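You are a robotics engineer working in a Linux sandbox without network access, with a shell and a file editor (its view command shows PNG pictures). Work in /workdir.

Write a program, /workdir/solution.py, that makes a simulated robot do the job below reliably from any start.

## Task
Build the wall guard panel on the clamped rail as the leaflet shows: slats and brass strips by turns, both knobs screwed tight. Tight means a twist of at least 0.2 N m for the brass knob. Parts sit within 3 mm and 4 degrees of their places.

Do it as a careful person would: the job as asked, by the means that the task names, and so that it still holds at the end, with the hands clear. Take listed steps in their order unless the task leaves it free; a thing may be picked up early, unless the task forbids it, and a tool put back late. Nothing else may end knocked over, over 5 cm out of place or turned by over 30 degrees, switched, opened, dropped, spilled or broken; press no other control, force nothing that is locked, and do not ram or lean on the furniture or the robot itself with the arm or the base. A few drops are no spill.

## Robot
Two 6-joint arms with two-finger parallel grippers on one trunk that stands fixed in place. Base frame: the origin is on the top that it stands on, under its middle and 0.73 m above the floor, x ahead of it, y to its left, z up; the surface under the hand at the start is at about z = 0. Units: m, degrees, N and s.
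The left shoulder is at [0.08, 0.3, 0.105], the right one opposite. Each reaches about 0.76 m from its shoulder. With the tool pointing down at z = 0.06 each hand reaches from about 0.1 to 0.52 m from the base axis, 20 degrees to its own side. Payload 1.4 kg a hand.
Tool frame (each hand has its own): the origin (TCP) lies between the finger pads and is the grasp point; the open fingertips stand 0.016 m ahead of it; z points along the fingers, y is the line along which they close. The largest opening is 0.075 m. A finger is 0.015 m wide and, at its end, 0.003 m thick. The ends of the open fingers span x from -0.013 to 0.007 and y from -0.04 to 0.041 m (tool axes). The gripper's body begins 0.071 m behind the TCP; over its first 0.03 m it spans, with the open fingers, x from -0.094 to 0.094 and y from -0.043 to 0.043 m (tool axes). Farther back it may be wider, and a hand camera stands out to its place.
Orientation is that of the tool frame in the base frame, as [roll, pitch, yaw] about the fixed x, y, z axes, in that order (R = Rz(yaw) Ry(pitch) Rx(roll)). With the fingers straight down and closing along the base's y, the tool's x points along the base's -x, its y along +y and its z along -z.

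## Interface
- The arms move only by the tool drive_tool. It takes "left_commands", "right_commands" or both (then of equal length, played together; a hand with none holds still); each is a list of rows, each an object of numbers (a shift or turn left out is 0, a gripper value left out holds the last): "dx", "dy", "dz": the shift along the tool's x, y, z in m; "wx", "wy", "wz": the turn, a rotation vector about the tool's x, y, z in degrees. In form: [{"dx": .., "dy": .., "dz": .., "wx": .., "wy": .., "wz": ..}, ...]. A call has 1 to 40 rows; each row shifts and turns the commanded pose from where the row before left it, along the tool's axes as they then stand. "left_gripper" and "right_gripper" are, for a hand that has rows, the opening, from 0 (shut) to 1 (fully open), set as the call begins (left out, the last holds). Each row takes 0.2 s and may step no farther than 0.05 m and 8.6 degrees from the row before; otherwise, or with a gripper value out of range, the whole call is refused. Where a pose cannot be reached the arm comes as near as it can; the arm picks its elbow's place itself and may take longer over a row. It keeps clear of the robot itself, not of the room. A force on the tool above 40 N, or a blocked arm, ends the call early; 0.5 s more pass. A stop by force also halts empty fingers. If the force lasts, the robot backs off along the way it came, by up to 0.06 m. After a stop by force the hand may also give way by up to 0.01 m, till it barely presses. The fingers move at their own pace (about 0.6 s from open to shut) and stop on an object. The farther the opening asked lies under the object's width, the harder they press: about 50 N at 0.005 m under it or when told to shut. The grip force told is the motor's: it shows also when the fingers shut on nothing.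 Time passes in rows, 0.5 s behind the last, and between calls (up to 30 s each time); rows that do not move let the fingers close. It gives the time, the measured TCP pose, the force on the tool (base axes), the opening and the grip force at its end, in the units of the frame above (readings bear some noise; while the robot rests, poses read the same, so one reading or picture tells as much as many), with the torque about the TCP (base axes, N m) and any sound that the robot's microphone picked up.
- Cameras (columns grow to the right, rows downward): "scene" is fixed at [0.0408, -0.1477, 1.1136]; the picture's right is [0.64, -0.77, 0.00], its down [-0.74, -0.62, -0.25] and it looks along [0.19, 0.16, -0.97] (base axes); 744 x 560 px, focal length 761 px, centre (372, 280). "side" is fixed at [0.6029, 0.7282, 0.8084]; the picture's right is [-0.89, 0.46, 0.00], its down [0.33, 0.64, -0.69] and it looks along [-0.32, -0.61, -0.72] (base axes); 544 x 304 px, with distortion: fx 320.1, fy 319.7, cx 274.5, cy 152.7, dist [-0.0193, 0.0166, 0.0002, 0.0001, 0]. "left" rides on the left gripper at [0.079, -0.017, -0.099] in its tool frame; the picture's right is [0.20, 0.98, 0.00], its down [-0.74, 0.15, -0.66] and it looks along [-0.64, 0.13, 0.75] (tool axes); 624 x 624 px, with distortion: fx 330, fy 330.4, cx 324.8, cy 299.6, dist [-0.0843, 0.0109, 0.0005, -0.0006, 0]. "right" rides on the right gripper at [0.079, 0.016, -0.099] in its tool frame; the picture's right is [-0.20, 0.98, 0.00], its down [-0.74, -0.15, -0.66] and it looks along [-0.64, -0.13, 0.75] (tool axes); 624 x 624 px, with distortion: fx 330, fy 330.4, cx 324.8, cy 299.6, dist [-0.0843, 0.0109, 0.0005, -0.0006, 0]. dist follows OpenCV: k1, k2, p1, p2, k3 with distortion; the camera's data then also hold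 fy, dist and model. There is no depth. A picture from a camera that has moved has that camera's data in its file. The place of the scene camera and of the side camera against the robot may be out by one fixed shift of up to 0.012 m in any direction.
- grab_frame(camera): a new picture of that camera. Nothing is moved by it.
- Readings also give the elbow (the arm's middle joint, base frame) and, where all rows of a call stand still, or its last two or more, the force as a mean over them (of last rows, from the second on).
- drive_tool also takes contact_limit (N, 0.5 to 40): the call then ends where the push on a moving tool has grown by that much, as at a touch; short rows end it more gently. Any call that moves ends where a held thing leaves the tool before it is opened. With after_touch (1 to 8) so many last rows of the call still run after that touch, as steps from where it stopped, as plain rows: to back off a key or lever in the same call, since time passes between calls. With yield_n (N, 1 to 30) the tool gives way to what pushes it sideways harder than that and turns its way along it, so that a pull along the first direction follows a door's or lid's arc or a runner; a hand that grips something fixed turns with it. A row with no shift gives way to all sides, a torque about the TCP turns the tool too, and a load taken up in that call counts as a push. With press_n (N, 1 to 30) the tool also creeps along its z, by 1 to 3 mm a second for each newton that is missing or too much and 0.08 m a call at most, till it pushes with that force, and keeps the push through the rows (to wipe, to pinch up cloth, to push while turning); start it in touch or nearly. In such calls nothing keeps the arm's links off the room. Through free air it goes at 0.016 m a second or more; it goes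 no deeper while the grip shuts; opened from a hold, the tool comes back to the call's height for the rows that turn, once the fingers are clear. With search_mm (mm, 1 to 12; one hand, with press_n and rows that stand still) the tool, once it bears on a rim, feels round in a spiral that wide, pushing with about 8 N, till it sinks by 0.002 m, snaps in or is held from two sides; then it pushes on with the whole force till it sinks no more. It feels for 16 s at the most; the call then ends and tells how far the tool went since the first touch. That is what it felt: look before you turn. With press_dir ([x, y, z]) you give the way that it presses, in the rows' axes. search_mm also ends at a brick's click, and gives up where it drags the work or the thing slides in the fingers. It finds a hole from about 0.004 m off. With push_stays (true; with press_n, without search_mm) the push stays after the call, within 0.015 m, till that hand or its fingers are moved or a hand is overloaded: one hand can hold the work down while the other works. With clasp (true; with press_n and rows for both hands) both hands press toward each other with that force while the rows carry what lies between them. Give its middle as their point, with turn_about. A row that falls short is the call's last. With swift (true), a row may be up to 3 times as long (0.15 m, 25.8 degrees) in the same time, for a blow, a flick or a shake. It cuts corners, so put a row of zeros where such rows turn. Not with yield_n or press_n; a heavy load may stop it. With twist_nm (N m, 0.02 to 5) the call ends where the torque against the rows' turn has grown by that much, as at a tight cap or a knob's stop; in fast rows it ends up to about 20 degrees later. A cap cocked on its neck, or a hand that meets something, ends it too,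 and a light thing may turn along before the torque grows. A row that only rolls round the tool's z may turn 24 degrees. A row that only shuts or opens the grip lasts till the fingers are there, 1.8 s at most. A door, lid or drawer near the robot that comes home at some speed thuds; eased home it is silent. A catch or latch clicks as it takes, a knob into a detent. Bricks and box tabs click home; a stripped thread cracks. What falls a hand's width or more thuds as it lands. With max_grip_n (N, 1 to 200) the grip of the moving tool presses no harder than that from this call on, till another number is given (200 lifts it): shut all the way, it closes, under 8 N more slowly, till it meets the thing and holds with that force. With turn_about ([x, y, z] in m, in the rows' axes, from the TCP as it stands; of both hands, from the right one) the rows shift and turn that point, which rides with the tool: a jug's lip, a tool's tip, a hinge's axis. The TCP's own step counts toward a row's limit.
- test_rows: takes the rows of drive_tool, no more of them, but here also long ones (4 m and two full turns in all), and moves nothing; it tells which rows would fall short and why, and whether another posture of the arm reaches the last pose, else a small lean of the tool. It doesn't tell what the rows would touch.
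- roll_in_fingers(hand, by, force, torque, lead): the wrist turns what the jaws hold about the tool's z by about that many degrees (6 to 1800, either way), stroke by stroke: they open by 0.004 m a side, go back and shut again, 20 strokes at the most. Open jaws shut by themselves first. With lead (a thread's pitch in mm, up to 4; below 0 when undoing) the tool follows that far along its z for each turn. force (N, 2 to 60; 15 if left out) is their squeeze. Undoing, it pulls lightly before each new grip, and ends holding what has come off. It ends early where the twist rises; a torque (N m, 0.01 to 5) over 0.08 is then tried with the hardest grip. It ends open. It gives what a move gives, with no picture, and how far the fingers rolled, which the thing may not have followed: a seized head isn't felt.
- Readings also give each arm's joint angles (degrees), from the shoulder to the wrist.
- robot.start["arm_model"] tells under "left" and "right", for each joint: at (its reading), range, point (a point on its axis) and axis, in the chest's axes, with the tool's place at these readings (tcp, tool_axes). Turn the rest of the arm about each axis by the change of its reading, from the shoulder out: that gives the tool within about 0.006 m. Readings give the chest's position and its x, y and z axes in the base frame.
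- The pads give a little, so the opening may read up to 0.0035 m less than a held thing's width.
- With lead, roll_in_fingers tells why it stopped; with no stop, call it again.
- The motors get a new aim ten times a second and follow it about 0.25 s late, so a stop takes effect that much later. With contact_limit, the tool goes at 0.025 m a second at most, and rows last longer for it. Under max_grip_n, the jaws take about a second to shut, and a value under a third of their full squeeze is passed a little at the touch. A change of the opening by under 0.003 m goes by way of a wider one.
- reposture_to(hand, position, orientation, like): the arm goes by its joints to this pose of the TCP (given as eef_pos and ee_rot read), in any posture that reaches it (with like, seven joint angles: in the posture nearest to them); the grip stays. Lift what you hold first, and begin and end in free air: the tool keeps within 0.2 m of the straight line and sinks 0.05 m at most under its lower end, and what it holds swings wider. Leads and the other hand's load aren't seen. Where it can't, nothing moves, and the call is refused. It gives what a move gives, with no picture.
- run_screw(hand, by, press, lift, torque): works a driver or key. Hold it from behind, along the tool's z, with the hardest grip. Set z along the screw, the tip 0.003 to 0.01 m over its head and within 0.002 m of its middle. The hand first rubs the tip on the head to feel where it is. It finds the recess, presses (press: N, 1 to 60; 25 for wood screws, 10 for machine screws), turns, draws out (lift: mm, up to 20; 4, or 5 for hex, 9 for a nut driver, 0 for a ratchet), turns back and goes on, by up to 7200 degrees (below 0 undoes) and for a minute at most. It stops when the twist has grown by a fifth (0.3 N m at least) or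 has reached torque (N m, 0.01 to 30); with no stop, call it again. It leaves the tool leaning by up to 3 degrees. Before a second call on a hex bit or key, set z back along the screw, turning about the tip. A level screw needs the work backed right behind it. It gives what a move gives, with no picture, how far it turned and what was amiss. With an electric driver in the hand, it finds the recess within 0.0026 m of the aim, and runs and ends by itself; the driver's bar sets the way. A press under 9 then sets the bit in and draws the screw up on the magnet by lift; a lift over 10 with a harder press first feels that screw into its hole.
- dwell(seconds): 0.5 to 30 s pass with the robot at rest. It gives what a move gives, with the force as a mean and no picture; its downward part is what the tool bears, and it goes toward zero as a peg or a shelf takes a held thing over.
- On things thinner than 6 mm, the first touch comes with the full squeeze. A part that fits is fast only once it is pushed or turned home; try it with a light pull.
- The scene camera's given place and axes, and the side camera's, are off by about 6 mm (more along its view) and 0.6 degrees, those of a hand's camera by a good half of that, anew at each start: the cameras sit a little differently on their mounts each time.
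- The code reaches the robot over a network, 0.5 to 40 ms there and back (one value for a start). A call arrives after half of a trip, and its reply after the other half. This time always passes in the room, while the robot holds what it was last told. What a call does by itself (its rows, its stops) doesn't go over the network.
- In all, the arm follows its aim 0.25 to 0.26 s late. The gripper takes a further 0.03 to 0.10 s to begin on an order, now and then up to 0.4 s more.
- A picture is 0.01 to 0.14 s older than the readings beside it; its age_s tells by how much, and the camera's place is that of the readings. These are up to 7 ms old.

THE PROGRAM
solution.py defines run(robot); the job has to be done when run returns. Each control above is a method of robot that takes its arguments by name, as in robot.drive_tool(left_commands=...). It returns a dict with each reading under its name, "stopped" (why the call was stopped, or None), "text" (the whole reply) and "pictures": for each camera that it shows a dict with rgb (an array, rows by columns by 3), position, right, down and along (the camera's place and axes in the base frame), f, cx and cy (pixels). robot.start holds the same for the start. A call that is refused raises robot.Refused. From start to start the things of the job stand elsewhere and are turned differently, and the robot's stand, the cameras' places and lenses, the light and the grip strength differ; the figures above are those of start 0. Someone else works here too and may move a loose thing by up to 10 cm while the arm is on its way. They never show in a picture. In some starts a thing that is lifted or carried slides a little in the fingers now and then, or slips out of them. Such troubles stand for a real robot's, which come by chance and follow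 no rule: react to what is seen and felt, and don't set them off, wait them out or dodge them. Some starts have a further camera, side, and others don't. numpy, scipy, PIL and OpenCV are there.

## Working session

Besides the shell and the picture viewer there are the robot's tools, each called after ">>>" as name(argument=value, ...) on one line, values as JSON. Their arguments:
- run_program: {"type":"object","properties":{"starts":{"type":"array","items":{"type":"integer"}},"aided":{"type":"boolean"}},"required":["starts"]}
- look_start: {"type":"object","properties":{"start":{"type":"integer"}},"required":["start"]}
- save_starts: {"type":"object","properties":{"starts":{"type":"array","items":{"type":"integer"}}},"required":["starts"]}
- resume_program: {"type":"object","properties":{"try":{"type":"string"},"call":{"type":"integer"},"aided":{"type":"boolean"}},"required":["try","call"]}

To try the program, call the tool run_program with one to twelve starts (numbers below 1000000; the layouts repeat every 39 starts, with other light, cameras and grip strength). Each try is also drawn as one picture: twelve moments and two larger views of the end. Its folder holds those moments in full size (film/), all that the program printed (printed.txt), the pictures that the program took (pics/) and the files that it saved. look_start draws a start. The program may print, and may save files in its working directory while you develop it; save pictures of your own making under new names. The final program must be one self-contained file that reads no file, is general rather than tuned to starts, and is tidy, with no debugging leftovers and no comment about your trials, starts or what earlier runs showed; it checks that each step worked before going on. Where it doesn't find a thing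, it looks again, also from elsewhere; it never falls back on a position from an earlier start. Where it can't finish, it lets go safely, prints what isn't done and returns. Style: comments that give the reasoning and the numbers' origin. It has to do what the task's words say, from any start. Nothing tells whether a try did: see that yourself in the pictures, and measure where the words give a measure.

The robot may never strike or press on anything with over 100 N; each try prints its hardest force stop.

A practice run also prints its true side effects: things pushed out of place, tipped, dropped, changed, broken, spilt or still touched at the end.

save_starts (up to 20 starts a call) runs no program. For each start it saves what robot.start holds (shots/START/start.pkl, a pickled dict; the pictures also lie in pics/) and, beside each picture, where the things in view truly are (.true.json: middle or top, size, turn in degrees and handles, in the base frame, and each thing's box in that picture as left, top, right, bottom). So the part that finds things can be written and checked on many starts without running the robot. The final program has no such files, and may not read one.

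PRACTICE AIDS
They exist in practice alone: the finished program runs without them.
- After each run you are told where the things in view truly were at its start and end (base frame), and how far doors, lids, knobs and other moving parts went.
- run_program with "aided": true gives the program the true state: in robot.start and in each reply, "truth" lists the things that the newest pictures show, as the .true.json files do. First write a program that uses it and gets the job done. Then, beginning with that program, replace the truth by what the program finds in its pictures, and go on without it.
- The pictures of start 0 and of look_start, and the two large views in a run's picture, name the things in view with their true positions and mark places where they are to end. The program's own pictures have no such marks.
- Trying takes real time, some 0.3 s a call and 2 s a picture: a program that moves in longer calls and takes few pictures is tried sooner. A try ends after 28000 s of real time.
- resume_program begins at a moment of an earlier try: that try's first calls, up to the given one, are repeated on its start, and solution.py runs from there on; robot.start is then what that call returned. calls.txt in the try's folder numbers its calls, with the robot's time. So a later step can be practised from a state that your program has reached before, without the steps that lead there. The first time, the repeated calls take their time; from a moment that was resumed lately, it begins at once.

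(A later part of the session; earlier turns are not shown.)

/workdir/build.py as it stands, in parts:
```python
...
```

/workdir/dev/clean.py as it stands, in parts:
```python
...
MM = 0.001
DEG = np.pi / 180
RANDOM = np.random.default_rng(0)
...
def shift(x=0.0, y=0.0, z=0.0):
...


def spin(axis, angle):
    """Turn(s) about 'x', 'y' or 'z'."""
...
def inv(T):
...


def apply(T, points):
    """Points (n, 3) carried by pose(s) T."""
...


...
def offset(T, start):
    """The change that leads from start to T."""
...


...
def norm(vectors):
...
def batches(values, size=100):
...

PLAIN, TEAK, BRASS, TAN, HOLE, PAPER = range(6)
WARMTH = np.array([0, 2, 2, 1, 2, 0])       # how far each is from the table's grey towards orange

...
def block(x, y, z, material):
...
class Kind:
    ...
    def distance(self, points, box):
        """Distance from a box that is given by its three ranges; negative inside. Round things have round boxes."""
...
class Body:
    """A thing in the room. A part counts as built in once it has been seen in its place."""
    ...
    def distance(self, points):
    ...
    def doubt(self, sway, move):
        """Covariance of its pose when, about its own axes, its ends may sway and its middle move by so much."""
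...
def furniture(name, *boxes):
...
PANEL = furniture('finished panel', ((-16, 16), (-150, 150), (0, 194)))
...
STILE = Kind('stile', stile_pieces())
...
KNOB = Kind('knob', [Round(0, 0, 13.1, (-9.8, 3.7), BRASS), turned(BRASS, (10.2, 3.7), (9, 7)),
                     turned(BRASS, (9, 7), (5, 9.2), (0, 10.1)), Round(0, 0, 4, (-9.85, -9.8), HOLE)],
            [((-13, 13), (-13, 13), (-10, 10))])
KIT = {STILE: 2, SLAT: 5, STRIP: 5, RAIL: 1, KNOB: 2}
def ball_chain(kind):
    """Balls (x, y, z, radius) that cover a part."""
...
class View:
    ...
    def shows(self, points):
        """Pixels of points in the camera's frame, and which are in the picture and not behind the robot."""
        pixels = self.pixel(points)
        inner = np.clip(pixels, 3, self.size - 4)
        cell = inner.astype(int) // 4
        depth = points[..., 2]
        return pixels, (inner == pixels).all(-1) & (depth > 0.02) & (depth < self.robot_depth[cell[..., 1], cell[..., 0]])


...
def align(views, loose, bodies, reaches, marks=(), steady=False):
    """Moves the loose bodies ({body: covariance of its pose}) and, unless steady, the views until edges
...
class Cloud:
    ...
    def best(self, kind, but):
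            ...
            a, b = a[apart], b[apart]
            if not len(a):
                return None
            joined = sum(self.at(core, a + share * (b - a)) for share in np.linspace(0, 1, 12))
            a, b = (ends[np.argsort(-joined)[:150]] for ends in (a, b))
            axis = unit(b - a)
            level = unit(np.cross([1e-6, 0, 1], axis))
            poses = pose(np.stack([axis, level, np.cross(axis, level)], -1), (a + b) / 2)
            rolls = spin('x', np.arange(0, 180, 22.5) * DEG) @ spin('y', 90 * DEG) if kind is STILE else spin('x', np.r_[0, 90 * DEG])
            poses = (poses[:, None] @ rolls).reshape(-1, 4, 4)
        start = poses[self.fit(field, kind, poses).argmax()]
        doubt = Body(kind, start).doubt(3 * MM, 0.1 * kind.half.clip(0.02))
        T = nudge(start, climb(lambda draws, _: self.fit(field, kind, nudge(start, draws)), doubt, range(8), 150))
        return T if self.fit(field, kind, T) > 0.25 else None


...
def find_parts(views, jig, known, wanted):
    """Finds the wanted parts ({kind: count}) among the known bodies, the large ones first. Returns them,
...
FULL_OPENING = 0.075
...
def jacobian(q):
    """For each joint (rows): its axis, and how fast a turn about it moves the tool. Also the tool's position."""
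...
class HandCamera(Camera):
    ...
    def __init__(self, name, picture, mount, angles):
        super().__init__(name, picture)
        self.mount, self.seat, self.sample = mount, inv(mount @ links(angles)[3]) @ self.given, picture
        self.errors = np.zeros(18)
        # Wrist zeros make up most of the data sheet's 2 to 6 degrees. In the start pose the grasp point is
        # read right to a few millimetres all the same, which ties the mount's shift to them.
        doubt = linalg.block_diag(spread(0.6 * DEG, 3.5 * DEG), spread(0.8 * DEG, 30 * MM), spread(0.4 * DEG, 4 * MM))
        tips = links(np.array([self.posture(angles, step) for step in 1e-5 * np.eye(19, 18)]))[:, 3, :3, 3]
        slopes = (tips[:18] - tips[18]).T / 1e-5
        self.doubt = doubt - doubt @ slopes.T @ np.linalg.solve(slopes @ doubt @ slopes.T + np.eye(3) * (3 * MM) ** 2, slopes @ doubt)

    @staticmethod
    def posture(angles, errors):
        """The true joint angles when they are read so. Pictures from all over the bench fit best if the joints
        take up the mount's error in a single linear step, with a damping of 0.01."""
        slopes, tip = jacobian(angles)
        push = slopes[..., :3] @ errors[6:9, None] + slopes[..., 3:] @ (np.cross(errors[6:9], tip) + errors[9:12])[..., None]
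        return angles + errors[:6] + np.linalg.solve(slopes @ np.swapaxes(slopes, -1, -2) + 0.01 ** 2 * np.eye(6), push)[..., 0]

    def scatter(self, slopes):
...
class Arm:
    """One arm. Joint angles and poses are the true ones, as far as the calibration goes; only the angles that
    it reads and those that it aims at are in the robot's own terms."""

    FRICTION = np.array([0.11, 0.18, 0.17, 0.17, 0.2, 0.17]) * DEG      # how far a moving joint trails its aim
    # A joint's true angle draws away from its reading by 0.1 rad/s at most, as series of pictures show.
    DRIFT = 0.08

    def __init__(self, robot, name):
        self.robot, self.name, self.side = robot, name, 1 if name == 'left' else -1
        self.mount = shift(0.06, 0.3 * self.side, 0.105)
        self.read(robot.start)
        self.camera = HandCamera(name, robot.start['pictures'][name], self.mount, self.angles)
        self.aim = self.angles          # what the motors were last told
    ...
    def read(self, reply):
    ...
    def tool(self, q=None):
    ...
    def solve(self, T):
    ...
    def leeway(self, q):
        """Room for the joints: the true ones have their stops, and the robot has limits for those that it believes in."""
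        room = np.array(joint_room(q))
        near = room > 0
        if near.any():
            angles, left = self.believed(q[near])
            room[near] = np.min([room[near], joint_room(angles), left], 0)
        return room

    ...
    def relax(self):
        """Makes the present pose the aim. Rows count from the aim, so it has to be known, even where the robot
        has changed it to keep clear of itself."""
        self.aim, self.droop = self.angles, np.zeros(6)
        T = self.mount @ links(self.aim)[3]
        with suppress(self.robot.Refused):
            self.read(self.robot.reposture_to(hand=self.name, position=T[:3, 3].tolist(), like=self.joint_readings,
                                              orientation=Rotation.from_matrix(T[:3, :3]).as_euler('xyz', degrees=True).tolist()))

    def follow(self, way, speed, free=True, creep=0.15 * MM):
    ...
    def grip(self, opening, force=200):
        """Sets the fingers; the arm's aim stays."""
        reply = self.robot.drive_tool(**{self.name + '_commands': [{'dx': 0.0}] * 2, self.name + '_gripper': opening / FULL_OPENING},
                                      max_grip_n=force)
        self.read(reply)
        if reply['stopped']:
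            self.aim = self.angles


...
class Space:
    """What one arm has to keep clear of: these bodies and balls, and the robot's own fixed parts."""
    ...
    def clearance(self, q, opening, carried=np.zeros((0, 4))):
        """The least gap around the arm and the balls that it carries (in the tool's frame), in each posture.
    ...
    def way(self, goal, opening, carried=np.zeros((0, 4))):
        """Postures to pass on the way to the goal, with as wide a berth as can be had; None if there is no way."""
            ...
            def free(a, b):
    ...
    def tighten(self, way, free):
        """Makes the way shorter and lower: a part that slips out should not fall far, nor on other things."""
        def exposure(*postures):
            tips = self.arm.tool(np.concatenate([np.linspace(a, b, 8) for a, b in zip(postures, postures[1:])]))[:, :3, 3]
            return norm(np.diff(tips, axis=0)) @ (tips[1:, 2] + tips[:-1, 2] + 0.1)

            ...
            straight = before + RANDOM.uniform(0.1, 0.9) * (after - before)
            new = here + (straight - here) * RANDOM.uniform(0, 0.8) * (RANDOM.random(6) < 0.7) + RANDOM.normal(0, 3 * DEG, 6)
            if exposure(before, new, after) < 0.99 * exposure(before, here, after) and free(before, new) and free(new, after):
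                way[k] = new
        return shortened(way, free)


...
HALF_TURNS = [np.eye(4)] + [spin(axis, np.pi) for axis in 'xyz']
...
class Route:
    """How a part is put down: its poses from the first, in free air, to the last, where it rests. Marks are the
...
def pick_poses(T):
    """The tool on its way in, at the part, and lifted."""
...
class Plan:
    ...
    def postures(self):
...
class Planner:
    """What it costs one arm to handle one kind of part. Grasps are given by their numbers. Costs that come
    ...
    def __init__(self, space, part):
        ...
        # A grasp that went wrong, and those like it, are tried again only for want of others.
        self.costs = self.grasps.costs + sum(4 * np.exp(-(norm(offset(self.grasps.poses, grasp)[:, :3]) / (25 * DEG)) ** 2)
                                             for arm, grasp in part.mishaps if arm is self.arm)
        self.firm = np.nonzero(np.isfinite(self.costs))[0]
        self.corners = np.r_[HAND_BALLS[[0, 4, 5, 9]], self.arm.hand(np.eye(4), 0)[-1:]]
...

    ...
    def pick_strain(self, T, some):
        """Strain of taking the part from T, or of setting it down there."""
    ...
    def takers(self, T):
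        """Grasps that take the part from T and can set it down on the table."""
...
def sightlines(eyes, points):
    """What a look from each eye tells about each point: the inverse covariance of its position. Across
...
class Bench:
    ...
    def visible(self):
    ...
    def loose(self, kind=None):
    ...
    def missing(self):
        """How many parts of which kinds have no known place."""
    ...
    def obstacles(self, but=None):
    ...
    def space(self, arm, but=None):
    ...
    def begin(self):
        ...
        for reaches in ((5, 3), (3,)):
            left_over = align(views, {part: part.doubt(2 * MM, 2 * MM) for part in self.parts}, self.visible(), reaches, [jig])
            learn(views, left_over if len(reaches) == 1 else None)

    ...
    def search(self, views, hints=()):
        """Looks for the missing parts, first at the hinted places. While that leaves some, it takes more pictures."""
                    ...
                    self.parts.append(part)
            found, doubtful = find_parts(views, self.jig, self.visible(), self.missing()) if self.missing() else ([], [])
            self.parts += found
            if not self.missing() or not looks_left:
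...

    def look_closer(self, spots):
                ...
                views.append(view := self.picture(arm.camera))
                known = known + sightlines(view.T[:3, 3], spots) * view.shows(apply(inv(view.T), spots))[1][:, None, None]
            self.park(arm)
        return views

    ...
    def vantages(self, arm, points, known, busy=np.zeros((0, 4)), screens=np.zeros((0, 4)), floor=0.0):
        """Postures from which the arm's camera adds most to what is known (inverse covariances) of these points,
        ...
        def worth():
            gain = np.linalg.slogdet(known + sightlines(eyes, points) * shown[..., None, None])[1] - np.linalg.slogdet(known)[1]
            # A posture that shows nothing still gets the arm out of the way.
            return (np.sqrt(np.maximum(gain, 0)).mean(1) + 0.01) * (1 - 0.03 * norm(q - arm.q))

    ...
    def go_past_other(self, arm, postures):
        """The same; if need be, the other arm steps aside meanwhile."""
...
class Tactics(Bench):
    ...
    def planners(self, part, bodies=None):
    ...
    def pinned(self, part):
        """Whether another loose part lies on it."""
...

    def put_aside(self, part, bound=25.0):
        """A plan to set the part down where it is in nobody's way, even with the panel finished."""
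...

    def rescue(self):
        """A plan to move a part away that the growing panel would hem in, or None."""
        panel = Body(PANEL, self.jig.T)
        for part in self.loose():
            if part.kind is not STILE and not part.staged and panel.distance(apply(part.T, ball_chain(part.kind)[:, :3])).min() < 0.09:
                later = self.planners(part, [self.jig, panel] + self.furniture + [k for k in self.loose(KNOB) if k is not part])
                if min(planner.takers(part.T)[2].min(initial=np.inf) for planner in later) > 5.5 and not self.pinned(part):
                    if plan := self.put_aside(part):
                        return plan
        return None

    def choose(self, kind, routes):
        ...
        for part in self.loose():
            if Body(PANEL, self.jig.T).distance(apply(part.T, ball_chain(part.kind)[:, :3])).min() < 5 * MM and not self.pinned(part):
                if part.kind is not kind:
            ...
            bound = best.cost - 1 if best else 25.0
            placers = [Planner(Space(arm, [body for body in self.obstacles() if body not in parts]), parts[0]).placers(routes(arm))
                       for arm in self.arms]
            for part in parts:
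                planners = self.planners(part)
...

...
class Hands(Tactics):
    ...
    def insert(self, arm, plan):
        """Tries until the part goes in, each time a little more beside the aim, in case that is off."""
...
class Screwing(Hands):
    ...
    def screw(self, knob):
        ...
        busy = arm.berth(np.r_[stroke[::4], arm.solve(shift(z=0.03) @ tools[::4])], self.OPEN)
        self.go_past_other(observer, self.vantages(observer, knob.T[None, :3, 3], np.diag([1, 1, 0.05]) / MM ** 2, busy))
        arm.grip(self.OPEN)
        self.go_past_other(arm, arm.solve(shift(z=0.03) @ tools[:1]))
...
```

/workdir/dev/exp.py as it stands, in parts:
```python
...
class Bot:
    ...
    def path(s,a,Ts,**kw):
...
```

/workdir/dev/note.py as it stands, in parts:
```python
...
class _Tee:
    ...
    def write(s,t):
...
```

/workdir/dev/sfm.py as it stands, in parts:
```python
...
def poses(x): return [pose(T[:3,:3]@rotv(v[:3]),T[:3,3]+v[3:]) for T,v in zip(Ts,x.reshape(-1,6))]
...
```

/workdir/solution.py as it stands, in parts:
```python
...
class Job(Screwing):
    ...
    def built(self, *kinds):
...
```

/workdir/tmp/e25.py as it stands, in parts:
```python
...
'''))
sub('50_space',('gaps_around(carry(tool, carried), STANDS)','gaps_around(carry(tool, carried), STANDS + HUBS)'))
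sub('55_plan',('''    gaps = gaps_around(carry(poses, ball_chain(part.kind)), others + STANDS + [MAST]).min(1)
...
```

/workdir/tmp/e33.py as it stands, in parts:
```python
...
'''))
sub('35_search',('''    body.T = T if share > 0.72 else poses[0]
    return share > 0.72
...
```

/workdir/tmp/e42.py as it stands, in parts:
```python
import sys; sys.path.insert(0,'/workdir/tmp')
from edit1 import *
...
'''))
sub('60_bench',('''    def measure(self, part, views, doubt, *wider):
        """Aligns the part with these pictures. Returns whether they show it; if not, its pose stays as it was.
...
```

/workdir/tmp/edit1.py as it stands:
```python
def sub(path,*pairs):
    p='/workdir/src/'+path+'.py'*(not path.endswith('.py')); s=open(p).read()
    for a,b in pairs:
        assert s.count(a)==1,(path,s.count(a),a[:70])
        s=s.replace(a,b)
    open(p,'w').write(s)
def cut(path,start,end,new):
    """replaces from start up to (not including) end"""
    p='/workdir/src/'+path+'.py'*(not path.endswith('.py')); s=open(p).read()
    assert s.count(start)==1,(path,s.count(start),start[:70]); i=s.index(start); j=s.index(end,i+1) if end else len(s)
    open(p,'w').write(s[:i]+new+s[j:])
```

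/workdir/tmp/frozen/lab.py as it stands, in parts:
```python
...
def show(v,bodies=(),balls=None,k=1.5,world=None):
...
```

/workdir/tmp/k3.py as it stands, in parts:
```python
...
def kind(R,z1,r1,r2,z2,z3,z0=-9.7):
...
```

```bash
cd /workdir; cp dev/clean.py tmp/before_wrap.py; cat > tmp/e43.py <<'EOF'
import sys; sys.path.insert(0,'/workdir/tmp')
from edit1 import *
def brk(f,*marks):
    """marks: 'left|right' -> line break at the bar, aligned with the innermost open bracket"""
    p=f'/workdir/src/{f}.py'; s=open(p).read()
    for m in marks:
        a,b=m.split('¦'); old=a+' '+b; assert s.count(old)==1,(f,m,s.count(old))
        i=s.index(old)+len(a); st=[]; j=i-1; depth=0
        while True:
            if s[j] in ')]}': depth+=1
            elif s[j] in '([{':
                if depth==0: break
                depth-=1
            j-=1
        col=j-s.rfind('\n',0,j); assert i-j<400,(f,m)
        s=s[:i]+'\n'+' '*col+s[i+1:]
    open(p,'w').write(s)
brk('20_shapes','(1, 22.2), TEAK),¦block((-133.4','((-250, 340), (535, 1500), (0, 60)),¦((140, 340)')
sub('30_vision',('''        return pixels, (inner == pixels).all(-1) & (depth > 0.02) & (depth < self.robot_depth[cell[..., 1], cell[..., 0]])
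''','''        in_front = depth < self.robot_depth[cell[..., 1], cell[..., 0]]
        return pixels, (inner == pixels).all(-1) & (depth > 0.02) & in_front
'''))
brk('30_vision','for e in edges)¦for some in np.array_split')
brk('35_search','kind.half[axis] - 3 * MM]¦for axis in range(3)','0.1 * (body.kind is KNOB),¦0.3 + (shown','[np.eye(4), spin(\'x\', np.pi)]¦+ list(spin','.mean() < 0.3¦for other in bodies')
sub('35_search',('''            rolls = spin('x', np.arange(0, 180, 22.5) * DEG) @ spin('y', 90 * DEG) if kind is STILE else spin('x', np.r_[0, 90 * DEG])
''','''            rolls = (spin('x', np.arange(0, 180, 22.5) * DEG) @ spin('y', 90 * DEG) if kind is STILE
                     else spin('x', np.r_[0, 90 * DEG]))
'''))
brk('40_arm',"(50, 170)),¦furniture('foot'","[{'dx': 0.0}] * 2,¦self.name + '_gripper'")
sub('40_arm',('''        self.doubt = doubt - doubt @ slopes.T @ np.linalg.solve(slopes @ doubt @ slopes.T + np.eye(3) * (3 * MM) ** 2, slopes @ doubt)
''','''        tip_doubt = slopes @ doubt @ slopes.T + np.eye(3) * (3 * MM) ** 2
        self.doubt = doubt - doubt @ slopes.T @ np.linalg.solve(tip_doubt, slopes @ doubt)
'''),('''        """The true joint angles when they are read so. Pictures from all over the bench fit best if the joints
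        take up the mount's error in a single linear step, with a damping of 0.01."""
        slopes, tip = jacobian(angles)
        push = slopes[..., :3] @ errors[6:9, None] + slopes[..., 3:] @ (np.cross(errors[6:9], tip) + errors[9:12])[..., None]
        return angles + errors[:6] + np.linalg.solve(slopes @ np.swapaxes(slopes, -1, -2) + 0.01 ** 2 * np.eye(6), push)[..., 0]
''','''        """The true joint angles when they are read so. The joints take up the mount's error in a single linear
        step, whose damping of 0.01 was fitted with the hand cameras."""
        slopes, tip = jacobian(angles)
        turn, move = errors[6:9], np.cross(errors[6:9], tip) + errors[9:12]
        push = slopes[..., :3] @ turn[:, None] + slopes[..., 3:] @ move[..., None]
        stiffness = slopes @ np.swapaxes(slopes, -1, -2) + 0.01 ** 2 * np.eye(6)
        return angles + errors[:6] + np.linalg.solve(stiffness, push)[..., 0]
'''),('''"""Room for the joints: the true ones have their stops, and the robot has limits for those that it believes in."""''',
'''"""Room for the joints: the true ones have their stops, and the robot limits those that it believes in."""'''),
('''        with suppress(self.robot.Refused):
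            self.read(self.robot.reposture_to(hand=self.name, position=T[:3, 3].tolist(), like=self.joint_readings,
                                              orientation=Rotation.from_matrix(T[:3, :3]).as_euler('xyz', degrees=True).tolist()))
''','''        turns = Rotation.from_matrix(T[:3, :3]).as_euler('xyz', degrees=True)
        with suppress(self.robot.Refused):
            self.read(self.robot.reposture_to(hand=self.name, position=T[:3, 3].tolist(), orientation=turns.tolist(),
                                              like=self.joint_readings))
'''),("# A joint's true angle draws away from its reading by 0.1 rad/s at most, as series of pictures show.",
"# A joint's true angle draws away from its reading by 0.1 rad/s at most (measured with the hand cameras)."),
("opening / FULL_OPENING},\n                                      max_grip_n=force)","opening / FULL_OPENING}, max_grip_n=force)"))
sub('50_space',('''            tips = self.arm.tool(np.concatenate([np.linspace(a, b, 8) for a, b in zip(postures, postures[1:])]))[:, :3, 3]
''','''            passed = np.concatenate([np.linspace(a, b, 8) for a, b in zip(postures, postures[1:])])
            tips = self.arm.tool(passed)[:, :3, 3]
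'''),('''            new = here + (straight - here) * RANDOM.uniform(0, 0.8) * (RANDOM.random(6) < 0.7) + RANDOM.normal(0, 3 * DEG, 6)
            if exposure(before, new, after) < 0.99 * exposure(before, here, after) and free(before, new) and free(new, after):
''','''            pull = (straight - here) * RANDOM.uniform(0, 0.8) * (RANDOM.random(6) < 0.7)
            new = here + pull + RANDOM.normal(0, 3 * DEG, 6)
            better = exposure(before, new, after) < 0.99 * exposure(before, here, after)
            if better and free(before, new) and free(new, after):
'''))
brk('50_space','kept[-1], -1)¦if j == kept')
brk('55_plan','.max() < 5 * MM¦and norm(offset(T, self.poses[-1])',"@ spin('z', turn))¦for turn in np.arange",'pick_poses(self.part.T @ self.grasp),¦self.route.poses[:self.last',
 '> 2.5 * DEG,¦self.space.clearance(q, self.grasps.widths[some, None] + 3','RAIL: HALF_TURNS[:2],¦KNOB: on_side','jig.T[1, 3] - 0.42, 0],¦[jig.T[0, 3] + 0.1',
 'planner.pick_strain(few[:, None], some)¦for few in batches(places)','some[top]).min(1),¦[planner] * 12','index, spare,¦Route(shift(z=[0.04')
sub('55_plan',('''        self.costs = self.grasps.costs + sum(4 * np.exp(-(norm(offset(self.grasps.poses, grasp)[:, :3]) / (25 * DEG)) ** 2)
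                                             for arm, grasp in part.mishaps if arm is self.arm)
''','''        apart = [norm(offset(self.grasps.poses, grasp)[:, :3]) for arm, grasp in part.mishaps if arm is self.arm]
        self.costs = self.grasps.costs + sum(4 * np.exp(-(angles / (25 * DEG)) ** 2) for angles in apart)
'''))
sub('60_bench',('''            left_over = align(views, {part: part.doubt(2 * MM, 2 * MM) for part in self.parts}, self.visible(), reaches, [jig])
''','''            loose = {part: part.doubt(2 * MM, 2 * MM) for part in self.parts}
            left_over = align(views, loose, self.visible(), reaches, [jig])
'''),('''            found, doubtful = find_parts(views, self.jig, self.visible(), self.missing()) if self.missing() else ([], [])
''','''            wanted = self.missing()
            found, doubtful = find_parts(views, self.jig, self.visible(), wanted) if wanted else ([], [])
'''),('''                known = known + sightlines(view.T[:3, 3], spots) * view.shows(apply(inv(view.T), spots))[1][:, None, None]
''','''                shown = view.shows(apply(inv(view.T), spots))[1]
                known = known + sightlines(view.T[:3, 3], spots) * shown[:, None, None]
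'''),('''            gain = np.linalg.slogdet(known + sightlines(eyes, points) * shown[..., None, None])[1] - np.linalg.slogdet(known)[1]
''','''            then = known + sightlines(eyes, points) * shown[..., None, None]
            gain = np.linalg.slogdet(then)[1] - np.linalg.slogdet(known)[1]
'''))
sub('65_choose',('''    def put_aside(self, part''','''    def from_panel(self, part):
        """How far it is from the space that the finished panel takes up."""
        return Body(PANEL, self.jig.T).distance(apply(part.T, ball_chain(part.kind)[:, :3])).min()

    def put_aside(self, part'''),
('''        panel = Body(PANEL, self.jig.T)
        for part in self.loose():
            if part.kind is not STILE and not part.staged and panel.distance(apply(part.T, ball_chain(part.kind)[:, :3])).min() < 0.09:
                later = self.planners(part, [self.jig, panel] + self.furniture + [k for k in self.loose(KNOB) if k is not part])
                if min(planner.takers(part.T)[2].min(initial=np.inf) for planner in later) > 5.5 and not self.pinned(part):
                    if plan := self.put_aside(part):
                        return plan
''','''        fixed = [self.jig, Body(PANEL, self.jig.T)] + self.furniture
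        for part in self.loose():
            if part.kind is not STILE and not part.staged and self.from_panel(part) < 0.09:
                later = self.planners(part, fixed + [knob for knob in self.loose(KNOB) if knob is not part])
                cost = min(planner.takers(part.T)[2].min(initial=np.inf) for planner in later)
                if cost > 5.5 and not self.pinned(part) and (plan := self.put_aside(part)):
                    return plan
'''),("if Body(PANEL, self.jig.T).distance(apply(part.T, ball_chain(part.kind)[:, :3])).min() < 5 * MM and not","if self.from_panel(part) < 5 * MM and not"),
('''            placers = [Planner(Space(arm, [body for body in self.obstacles() if body not in parts]), parts[0]).placers(routes(arm))
                       for arm in self.arms]
''','''            others = [body for body in self.obstacles() if body not in parts]
            placers = [planner.placers(routes(planner.arm)) for planner in self.planners(parts[0], others)]
'''))
brk('70_job','carried), way[0])¦for way in ways if','for side in (1, -1) if side not in taken¦for route in routes(self.jig, side)',"x {kind.name}'¦for kind, count in KIT")
sub('70_job',('''        self.go_past_other(observer, self.vantages(observer, knob.T[None, :3, 3], np.diag([1, 1, 0.05]) / MM ** 2, busy))
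''','''        known = np.diag([1, 1, 0.05]) / MM ** 2        # the rod leaves only its height in doubt
        self.go_past_other(observer, self.vantages(observer, knob.T[None, :3, 3], known, busy))
'''))
sub('20_shapes',("PLAIN, TEAK, BRASS, TAN, HOLE, PAPER = range(6)\nWARMTH = np.array([0, 2, 2, 1, 2, 0]) ","PLAIN, TEAK, BRASS, TAN, HOLE = range(5)\nWARMTH = np.array([0, 2, 2, 1, 2])    "))
EOF
grep -n PAPER src/*.py | head; python tmp/e43.py && python build.py - && awk 'length>120{print NR": "$0}' dev/clean.py; diff tmp/before_wrap.py dev/clean.py | grep '^>' | cut -c1-130 | head -130
```

```text
src/20_shapes.py:6:PLAIN, TEAK, BRASS, TAN, HOLE, PAPER = range(6)
> PLAIN, TEAK, BRASS, TAN, HOLE = range(5)
> WARMTH = np.array([0, 2, 2, 1, 2])          # how far each is from the table's grey towards orange
>     pieces = [block((-20.6, 20.6), (-149.6, 149.6), (1, 22.2), TEAK),
>               block((-133.4, -97.7), (-130, 130), (1, 5.6), TAN)]
>                  ((-110, 30), (468, 540), (0, 24)), ((-250, 340), (535, 1500), (0, 60)),
>                  ((140, 340), (640, 1500), (0, 300)))
>         in_front = depth < self.robot_depth[cell[..., 1], cell[..., 0]]
>         return pixels, (inner == pixels).all(-1) & (depth > 0.02) & in_front
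>     scores = np.concatenate([sum(e.likeness(some @ inv(jig.T), 3) for e in edges)
>                              for some in np.array_split(poses, 10)])
>                                 [side * inside[:, axis] > kind.half[axis] - 3 * MM]
>                                 for axis in range(3) for side in (1, -1)])
>             rolls = (spin('x', np.arange(0, 180, 22.5) * DEG) @ spin('y', 90 * DEG) if kind is STILE
>                      else spin('x', np.r_[0, 90 * DEG]))
>     return min(shown.sum() / (len(shown) + 10) + 0.1 * (body.kind is KNOB),
>                0.3 + (shown[ends].sum() + 5) / (ends.sum() + 5))
>         level = np.array([np.eye(4), spin('x', np.pi)]
>                          + list(spin('z', np.arange(0, 360, 30) * DEG) @ spin('x', 90 * DEG)))
>     there = share > 0.72 and all((other.distance(middle) < 0).mean() < 0.3
>                                  for other in bodies if other.kind in KIT and other is not body)
>           (column('shoulder', (68, 130), (50, 170)),
>            furniture('foot', ((-40, 40), (-104, 104), (0, 12)), ((-48, 48), (-92, 92), (0, 50))))]
>         tip_doubt = slopes @ doubt @ slopes.T + np.eye(3) * (3 * MM) ** 2
>         self.doubt = doubt - doubt @ slopes.T @ np.linalg.solve(tip_doubt, slopes @ doubt)
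>         """The true joint angles when they are read so. The joints take up the mount's error in a single linear
>         step, whose damping of 0.01 was fitted with the hand cameras."""
>         turn, move = errors[6:9], np.cross(errors[6:9], tip) + errors[9:12]
>         push = slopes[..., :3] @ turn[:, None] + slopes[..., 3:] @ move[..., None]
>         stiffness = slopes @ np.swapaxes(slopes, -1, -2) + 0.01 ** 2 * np.eye(6)
>         return angles + errors[:6] + np.linalg.solve(stiffness, push)[..., 0]
>     # A joint's true angle draws away from its reading by 0.1 rad/s at most (measured with the hand cameras).
>         """Room for the joints: the true ones have their stops, and the robot limits those that it believes in."""
>         turns = Rotation.from_matrix(T[:3, :3]).as_euler('xyz', degrees=True)
>             self.read(self.robot.reposture_to(hand=self.name, position=T[:3, 3].tolist(), orientation=turns.tolist(),
>                                               like=self.joint_readings))
>         reply = self.robot.drive_tool(**{self.name + '_commands': [{'dx': 0.0}] * 2,
>                                          self.name + '_gripper': opening / FULL_OPENING}, max_grip_n=force)
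>             passed = np.concatenate([np.linspace(a, b, 8) for a, b in zip(postures, postures[1:])])
>             tips = self.arm.tool(passed)[:, :3, 3]
>             pull = (straight - here) * RANDOM.uniform(0, 0.8) * (RANDOM.random(6) < 0.7)
>             new = here + pull + RANDOM.normal(0, 3 * DEG, 6)
>             better = exposure(before, new, after) < 0.99 * exposure(before, here, after)
>             if better and free(before, new) and free(new, after):
>         kept.append(next(j for j in range(len(way) - 1, kept[-1], -1)
>                          if j == kept[-1] + 1 or free(way[kept[-1]], way[j])))
>         return bool(self.builds and norm(self.miss(T, -1)[:, :2]).max() < 5 * MM
>                     and norm(offset(T, self.poses[-1])[:3]) < 15 * DEG
>     return [KnobRoute(jig.T @ shift(0, side * ROD, ROD_TOP + KNOB.half[2]) @ spin('z', turn))
>             for turn in np.arange(0, 360, 15) * DEG]
>         return self.arm.solve(np.r_[pick_poses(self.part.T @ self.grasp),
>                                     self.route.poses[:self.last + 1] @ self.grasp])
>         apart = [norm(offset(self.grasps.poses, grasp)[:, :3]) for arm, grasp in part.mishaps if arm is self.arm]
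>         self.costs = self.grasps.costs + sum(4 * np.exp(-(angles / (25 * DEG)) ** 2) for angles in apart)
>         gaps = np.where(self.arm.leeway(q) > 2.5 * DEG,
>                         self.space.clearance(q, self.grasps.widths[some, None] + 3 * MM), 0)
>     turns = {STILE: HALF_TURNS[:2] + on_side, RAIL: HALF_TURNS[:2],
>              KNOB: on_side if part.T[2, 2] < -0.7 else HALF_TURNS[:1]}
>     x, y, turn = RANDOM.uniform([0.1, jig.T[1, 3] - 0.42, 0],
>                                 [jig.T[0, 3] + 0.1, jig.T[1, 3] + 0.42, 2 * np.pi], (40000, 3)).T
>     legs = [[(planner, some, costs + np.concatenate([planner.pick_strain(few[:, None], some)
>                                                      for few in batches(places)]))
>                 options += zip(costs[k, top] + planner.pick_squeeze(places[k], some[top]).min(1),
>                                [planner] * 12, some[top])
>             best = Plan(bound, planner.arm, part, index, spare,
>                         Route(shift(z=[0.04, 0.005, 0]) @ places[k], builds=False), 2)
>             loose = {part: part.doubt(2 * MM, 2 * MM) for part in self.parts}
>             left_over = align(views, loose, self.visible(), reaches, [jig])
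>             wanted = self.missing()
>             found, doubtful = find_parts(views, self.jig, self.visible(), wanted) if wanted else ([], [])
>                 shown = view.shows(apply(inv(view.T), spots))[1]
>                 known = known + sightlines(view.T[:3, 3], spots) * shown[:, None, None]
>             then = known + sightlines(eyes, points) * shown[..., None, None]
>             gain = np.linalg.slogdet(then)[1] - np.linalg.slogdet(known)[1]
>     def from_panel(self, part):
>         """How far it is from the space that the finished panel takes up."""
>         return Body(PANEL, self.jig.T).distance(apply(part.T, ball_chain(part.kind)[:, :3])).min()
> 
>         fixed = [self.jig, Body(PANEL, self.jig.T)] + self.furniture
>             if part.kind is not STILE and not part.staged and self.from_panel(part) < 0.09:
>                 later = self.planners(part, fixed + [knob for knob in self.loose(KNOB) if knob is not part])
>                 cost = min(planner.takers(part.T)[2].min(initial=np.inf) for planner in later)
>                 if cost > 5.5 and not self.pinned(part) and (plan := self.put_aside(part)):
>                     return plan
>             if self.from_panel(part) < 5 * MM and not self.pinned(part):
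>             others = [body for body in self.obstacles() if body not in parts]
>             placers = [planner.placers(routes(planner.arm)) for planner in self.planners(parts[0], others)]
>             gaps = [(self.space(arm).clearance(way, arm.opening, carried), way[0])
>                     for way in ways if arm.leeway(way).min() > 0]
>         known = np.diag([1, 1, 0.05]) / MM ** 2        # the rod leaves only its height in doubt
>         self.go_past_other(observer, self.vantages(observer, knob.T[None, :3, 3], known, busy))
>             return kind, lambda arm: [route for side in (1, -1) if side not in taken
>                                       for route in routes(self.jig, side)]
>         left = [f'{count - len(self.built(kind))} x {kind.name}'
>                 for kind, count in KIT.items() if len(self.built(kind)) < count]
```

```bash
cd /workdir; python - <<'EOF'
import ast,builtins,re
s=open('dev/clean.py').read(); t=ast.parse(s)
defined=set(dir(builtins))
for n in ast.walk(t):
    if isinstance(n,(ast.FunctionDef,ast.ClassDef)): defined.add(n.name)
    elif isinstance(n,ast.Name) and not isinstance(n.ctx,ast.Load): defined.add(n.id)
    elif isinstance(n,ast.arg): defined.add(n.arg)
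    elif isinstance(n,ast.alias): defined.add((n.asname or n.name).split('.')[0])
    elif isinstance(n,ast.ExceptHandler) and n.name: defined.add(n.name)
used={n.id for n in ast.walk(t) if isinstance(n,ast.Name) and isinstance(n.ctx,ast.Load)}
attrs={n.attr for n in ast.walk(t) if isinstance(n,ast.Attribute) and isinstance(n.ctx,ast.Load)}
print('undefined',used-defined)
print('unused',[d for d in defined-set(dir(builtins)) if d not in used and d not in attrs])
stored={n.attr for n in ast.walk(t) if isinstance(n,ast.Attribute) and not isinstance(n.ctx,ast.Load)}
print('attrs never read',stored-attrs)
print([l for l in s.splitlines() if re.search(r'\b(note|snapshot|dev|detail|open\(|pickle|truth|trial|start \d)',l)])
EOF
(python tmp/p2.py 027_start130 026_start129 > tmp/o1.txt 2>&1 &  python tmp/p2.py 027_start132 027_start135 > tmp/o2.txt 2>&1; wait); cat tmp/o1.txt tmp/o2.txt
```

```text
undefined set()
unused ['_', 'run']
attrs never read set()
['    """Covariance of a change of pose from its standard deviations (one for all axes, or three)."""']
027_start130 [ 0.42 -0.02] r1.2 r1.2 l4.6 r5.8 l4.7 r7.1 l4.7 r5.8 l2.6 r4.9 l3.7 r4.6 r3.8 l2.9 <l124> r3.2 <r116> <l124> t29
026_start129 [ 0.43 -0.01] l1.1 {stile l1.9(t45/45 u3 w28)} l1.0 l4.6 r7.5 l4.7 r7.5 l4.8 r5.9 l2.6 r5.4 l3.0 r5.4 l3.8 l2.8 <l124> r3.1 <r112> <l124> t46
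027_start132 [ 0.42 -0.01] l1.0 r1.0 l4.6 r7.1 l4.6 r7.1 l4.9 r5.8 l2.7 r3.9 l3.6 r4.0 r3.7 l2.8 <l124> r4.0 <r116> <l124> t28
027_start135 [0.38 0.04] r1.6 {stile l1.9(t25/25 u4 w36)} r1.0 l3.4 r5.9 l3.4 r6.6 l3.4 r5.7 l2.9 r3.7 l4.5 r7.4 l3.0 r2.9 <r116> l3.1 <l116> <r116> t62
```

```bash
cd /workdir; python build.py clean; cp -r src src_028; md5sum solution.py; head -c 1200 solution.py; tail -12 solution.py
```

```text
c47da7aa3331dd8830b729f8a2cec105  solution.py
"""Builds the wall guard panel on the clamped rail, in the leaflet's order: two stiles, slats and
brass strips by turns, the top rail, two knobs.

The fits are about a millimetre, while the arms' readings are off by millimetres and degrees. So
the program first calibrates arms and cameras on the clamped rail, finds the loose parts, and then
measures each part once more before it is taken, in the hand before it goes in, and in its place.
All measuring is one operation: shapes of known size are aligned with the edges in the pictures.

Units are m, rad, N and s. A pose is a 4 x 4 matrix; a small change of pose is a rotation vector
about the pose's own origin followed by a shift, both in the base's axes.
"""
from contextlib import suppress

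import cv2
import numpy as np
from scipy import linalg, ndimage, sparse
from scipy.spatial import ConvexHull
from scipy.spatial.distance import cdist
from scipy.spatial.transform import Rotation

MM = 0.001
DEG = np.pi / 180
RANDOM = np.random.default_rng(0)


class Setback(Exception):
    """A step did not work out; the text says how."""


class NoWay(Setback):
    """The arm has not moved, because it found no way."""


class Slipped(Setback):
                    for kind, count in KIT.items() if len(self.built(kind)) < count]
        print('Not done: ' + ', '.join(left) if left else 'The panel is built, and both knobs are tight.')


def run(robot):
    job = Job(robot)
    try:
        job.begin()
        job.work()
    except job.troubles as trouble:
        print('Setback:', trouble)
    job.finish()
```

>>> run_program(starts=[139,140,143,145])

```text
start 139: the program ran to its end; ended at 1948 s after 973 calls; force stops 0; side effects: none; picture: runs/028_start139/film.png
truly, at the start (base frame, m): grooved stile middle [0.287, -0.165, 0.076], turned 72.0 degrees; grooved stile middle [0.436, -0.019, 0.076], turned 13.0 degrees; teak slat middle [0.412, 0.383, 0.009], turned -21.0 degrees; brass strip middle [0.355, -0.221, 0.012], turned 0.0 degrees; teak slat middle [0.346, 0.301, 0.015], turned 0.0 degrees; brass strip middle [0.355, -0.258, 0.012], turned 0.0 degrees; teak slat middle [0.355, 0.265, 0.015], turned 0.0 degrees; brass strip middle [0.375, -0.295, 0.012], turned -1.0 degrees; teak slat middle [0.355, 0.228, 0.015], turned 0.0 degrees; brass strip middle [0.355, -0.332, 0.012], turned 0.0 degrees; teak slat middle [0.367, 0.158, 0.005], turned 4.0 degrees; brass strip middle [0.356, -0.393, 0.006], turned 0.0 degrees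; top rail middle [0.152, 0.081, 0.009], turned -108.0 degrees; brass knob middle [0.264, -0.027, 0.016], turned 90.0 degrees; brass knob middle [0.329, -0.031, 0.01], turned -74.0 degrees; plate nut middle [0.375, 0.465, 0.01], turned 90.0 degrees
truly, at the end (base frame, m): grooved stile middle [0.375, -0.139, 0.1], turned 90.0 degrees; grooved stile middle [0.375, 0.11, 0.1], turned -91.0 degrees; teak slat middle [0.375, -0.015, 0.123], turned -90.0 degrees; brass strip middle [0.375, -0.014, 0.078], turned 90.0 degrees; teak slat middle [0.375, -0.014, 0.033], turned -90.0 degrees; brass strip middle [0.375, -0.014, 0.048], turned 90.0 degrees; teak slat middle [0.375, -0.015, 0.093], turned -90.0 degrees; brass strip middle [0.375, -0.014, 0.108], turned 90.0 degrees; teak slat middle [0.375, -0.014, 0.063], turned -90.0 degrees; brass strip middle [0.375, -0.014, 0.138], turned 90.0 degrees; teak slat middle [0.375, -0.014, 0.153], turned -90.0 degrees; brass strip middle [0.375, -0.014, 0.168], turned 90.0 degrees; top rail middle [0.375, -0.014, 0.184], turned -90.0 degrees; brass knob middle [0.375, 0.113, 0.203], turned 59.0 degrees; brass knob middle [0.375, -0.143, 0.203], turned -12.0 degrees; plate nut middle [0.295, 0.465, 0.01], turned 90.0 degrees
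The left hand has tightened a knob to 0.44 N m.
The right hand has tightened a knob to 0.47 N m.
The left hand has tightened a knob to 0.47 N m.
The panel is built, and both knobs are tight.

start 140: the program ran to its end; ended at 2088 s after 1018 calls; force stops 0; side effects: none; picture: runs/028_start140/film.png
truly, at the start (base frame, m): grooved stile middle [0.334, 0.193, 0.076], turned 133.0 degrees; grooved stile middle [0.437, 0.021, 0.076], turned -143.0 degrees; teak slat middle [0.321, 0.443, 0.009], turned -170.0 degrees; brass strip middle [0.416, -0.143, 0.006], turned -9.0 degrees; teak slat middle [0.336, 0.351, 0.015], turned 0.0 degrees; brass strip middle [0.355, -0.208, 0.012], turned 0.0 degrees; teak slat middle [0.355, 0.315, 0.015], turned 0.0 degrees; brass strip middle [0.355, -0.245, 0.012], turned 0.0 degrees; teak slat middle [0.355, 0.278, 0.015], turned 0.0 degrees; brass strip middle [0.365, -0.282, 0.012], turned 1.0 degrees; teak slat middle [0.355, 0.241, 0.015], turned 0.0 degrees; brass strip middle [0.379, -0.373, 0.006], turned -156.0 degrees; top rail middle [0.148, -0.066, 0.009], turned 100.0 degrees; brass knob middle [0.287, 0.045, 0.013], turned -19.0 degrees; brass knob middle [0.246, -0.047, 0.016], turned 75.0 degrees; plate nut middle [0.375, 0.515, 0.01], turned 90.0 degrees
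truly, at the end (base frame, m): grooved stile middle [0.375, -0.09, 0.1], turned 90.0 degrees; grooved stile middle [0.375, 0.16, 0.1], turned -90.0 degrees; teak slat middle [0.376, 0.035, 0.063], turned 90.0 degrees; brass strip middle [0.376, 0.035, 0.048], turned 90.0 degrees; teak slat middle [0.376, 0.035, 0.033], turned -90.0 degrees; brass strip middle [0.375, 0.034, 0.078], turned 90.0 degrees; teak slat middle [0.375, 0.034, 0.153], turned -90.0 degrees; brass strip middle [0.375, 0.036, 0.138], turned 90.0 degrees; teak slat middle [0.375, 0.035, 0.123], turned -90.0 degrees; brass strip middle [0.375, 0.036, 0.108], turned 90.0 degrees; teak slat middle [0.375, 0.034, 0.093], turned -90.0 degrees; brass strip middle [0.375, 0.036, 0.168], turned 90.0 degrees; top rail middle [0.375, 0.036, 0.184], turned 90.0 degrees; brass knob middle [0.375, -0.093, 0.203], turned 1.0 degrees; brass knob middle [0.375, 0.163, 0.203], turned 77.0 degrees; plate nut middle [0.295, 0.515, 0.01], turned 90.0 degrees
The right hand has tightened a knob to 0.42 N m.
The left hand has tightened a knob to 0.38 N m.
The right hand has tightened a knob to 0.52 N m.
The panel is built, and both knobs are tight.

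start 143: the program ran to its end; ended at 2033 s after 1006 calls; force stops 0; side effects: none; picture: runs/028_start143/film.png
truly, at the start (base frame, m): grooved stile middle [0.44, -0.047, 0.076], turned -5.0 degrees; grooved stile middle [0.133, -0.19, 0.076], turned 178.0 degrees; teak slat middle [0.355, 0.435, 0.009], turned -8.0 degrees; brass strip middle [0.337, -0.146, 0.006], turned 4.0 degrees; teak slat middle [0.34, 0.353, 0.015], turned 0.0 degrees; brass strip middle [0.355, -0.208, 0.012], turned 0.0 degrees; teak slat middle [0.355, 0.315, 0.015], turned 0.0 degrees; brass strip middle [0.349, -0.244, 0.012], turned 0.0 degrees; teak slat middle [0.368, 0.203, 0.009], turned -173.0 degrees; brass strip middle [0.355, -0.282, 0.012], turned 0.0 degrees; teak slat middle [0.373, 0.261, 0.015], turned 0.0 degrees; brass strip middle [0.508, -0.372, 0.006], turned -10.0 degrees; top rail middle [0.151, 0.014, 0.009], turned -85.0 degrees; brass knob middle [0.234, 0.083, 0.014], turned -124.0 degrees; brass knob middle [0.31, 0.046, 0.01], turned -93.0 degrees; plate nut middle [0.375, 0.515, 0.01], turned 90.0 degrees
truly, at the end (base frame, m): grooved stile middle [0.375, -0.09, 0.1], turned 90.0 degrees; grooved stile middle [0.375, 0.16, 0.1], turned -90.0 degrees; teak slat middle [0.375, 0.036, 0.063], turned -90.0 degrees; brass strip middle [0.375, 0.036, 0.138], turned 90.0 degrees; teak slat middle [0.375, 0.034, 0.033], turned -90.0 degrees; brass strip middle [0.375, 0.036, 0.078], turned 90.0 degrees; teak slat middle [0.375, 0.035, 0.093], turned -90.0 degrees; brass strip middle [0.375, 0.036, 0.048], turned 90.0 degrees; teak slat middle [0.375, 0.035, 0.153], turned 90.0 degrees; brass strip middle [0.375,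 0.036, 0.108], turned 90.0 degrees; teak slat middle [0.375, 0.036, 0.123], turned -90.0 degrees; brass strip middle [0.375, 0.035, 0.168], turned 90.0 degrees; top rail middle [0.375, 0.036, 0.184], turned -90.0 degrees; brass knob middle [0.375, -0.093, 0.203], turned 122.0 degrees; brass knob middle [0.375, 0.163, 0.203], turned 167.0 degrees; plate nut middle [0.295, 0.515, 0.01], turned 90.0 degrees
The right hand has tightened a knob to 0.39 N m.
The left hand has tightened a knob to 0.38 N m.
The right hand has tightened a knob to 0.53 N m.
The panel is built, and both knobs are tight.

start 145: the program ran to its end; ended at 2393 s after 1111 calls; force stops 0; side effects: none; picture: runs/028_start145/film.png
truly, at the start (base frame, m): grooved stile middle [0.494, 0.019, 0.076], turned -70.0 degrees; grooved stile middle [0.233, -0.407, 0.076], turned -149.0 degrees; teak slat middle [0.502, 0.279, 0.009], turned 173.0 degrees; brass strip middle [0.377, -0.291, 0.006], turned 5.0 degrees; teak slat middle [0.405, 0.202, 0.015], turned 0.0 degrees; brass strip middle [0.405, -0.358, 0.012], turned 0.0 degrees; teak slat middle [0.405, 0.165, 0.015], turned 0.0 degrees; brass strip middle [0.418, -0.396, 0.012], turned 0.0 degrees; teak slat middle [0.405, 0.128, 0.015], turned 0.0 degrees; brass strip middle [0.405, -0.432, 0.012], turned 0.0 degrees; teak slat middle [0.405, 0.091, 0.015], turned 0.0 degrees; brass strip middle [0.386, -0.51, 0.006], turned -2.0 degrees; top rail middle [0.195, -0.113, 0.009], turned -85.0 degrees; brass knob middle [0.37, -0.117, 0.01], turned -15.0 degrees; brass knob middle [0.336, -0.215, 0.014], turned -4.0 degrees; plate nut middle [0.425, 0.365, 0.01], turned 90.0 degrees
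truly, at the end (base frame, m): grooved stile middle [0.425, -0.24, 0.1], turned 91.0 degrees; grooved stile middle [0.425, 0.01, 0.1], turned -90.0 degrees; teak slat middle [0.425, -0.116, 0.153], turned 90.0 degrees; brass strip middle [0.426, -0.114, 0.168], turned 90.0 degrees; teak slat middle [0.425, -0.114, 0.123], turned -90.0 degrees; brass strip middle [0.425, -0.116, 0.048], turned 90.0 degrees; teak slat middle [0.425, -0.114, 0.063], turned 90.0 degrees; brass strip middle [0.425, -0.115, 0.138], turned 90.0 degrees; teak slat middle [0.425, -0.114, 0.093], turned -90.0 degrees; brass strip middle [0.425, -0.116, 0.078], turned 90.0 degrees; teak slat middle [0.425, -0.114, 0.033], turned 90.0 degrees; brass strip middle [0.425, -0.115, 0.108], turned 90.0 degrees; top rail middle [0.425, -0.114, 0.184], turned 90.0 degrees; brass knob middle [0.425, 0.013, 0.203], turned -46.0 degrees; brass knob middle [0.425, -0.243, 0.203], turned -8.0 degrees; plate nut middle [0.345, 0.365, 0.01], turned 90.0 degrees
Setback: the slat is not where it was
The right hand has tightened a knob to 0.43 N m.
The left hand has tightened a knob to 0.49 N m.
The right hand has tightened a knob to 0.41 N m.
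The panel is built, and both knobs are tight.
```

View /workdir/runs/028_start145/film.png

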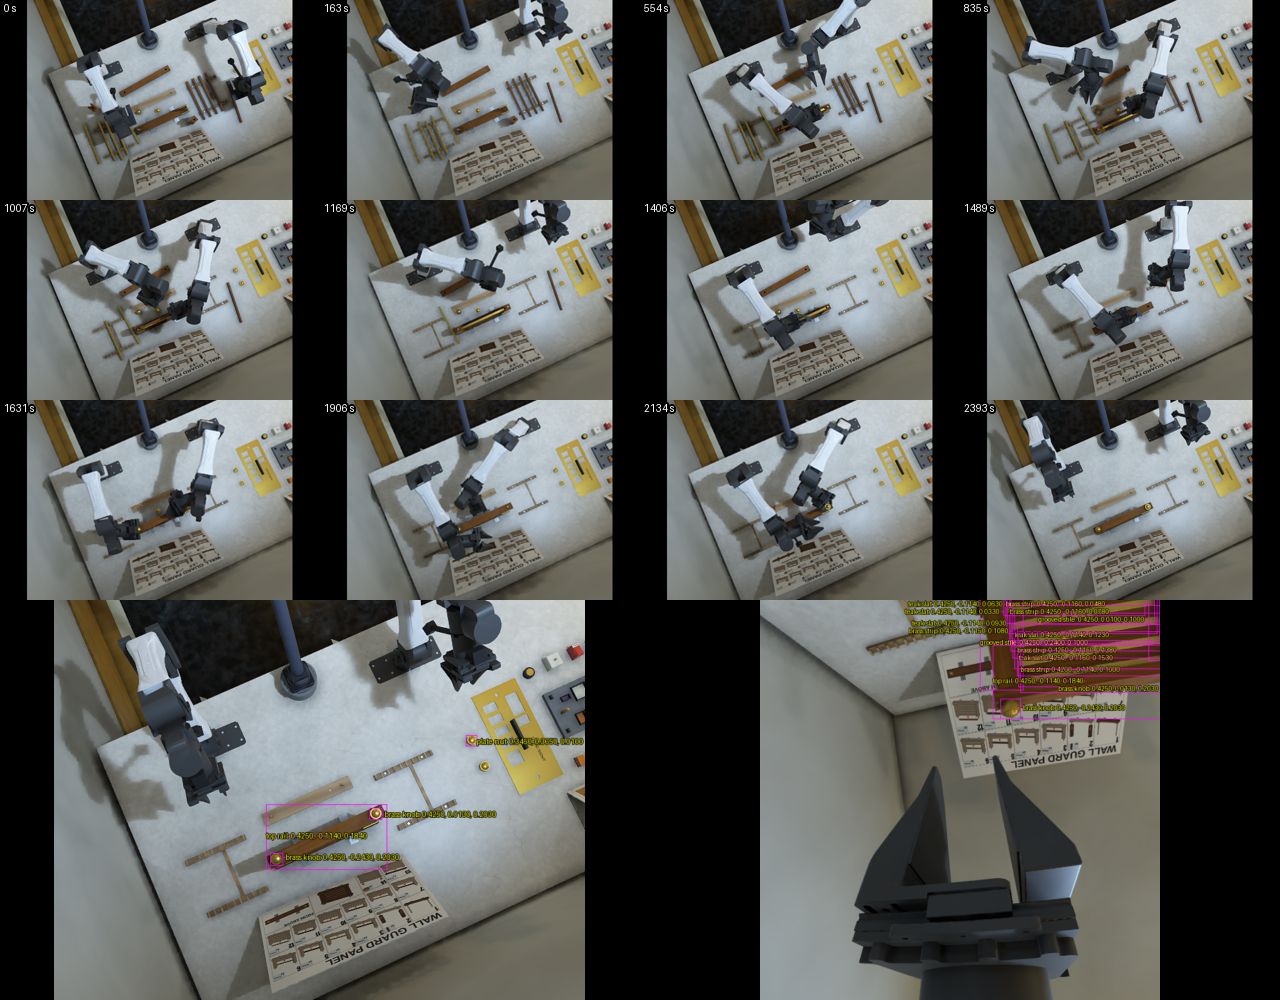

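```bash
cd /workdir; md5sum solution.py; ls runs/028_start145
```

```text
c47da7aa3331dd8830b729f8a2cec105  solution.py
calls.txt
film
film.png
pics
printed.txt
solution.py
```

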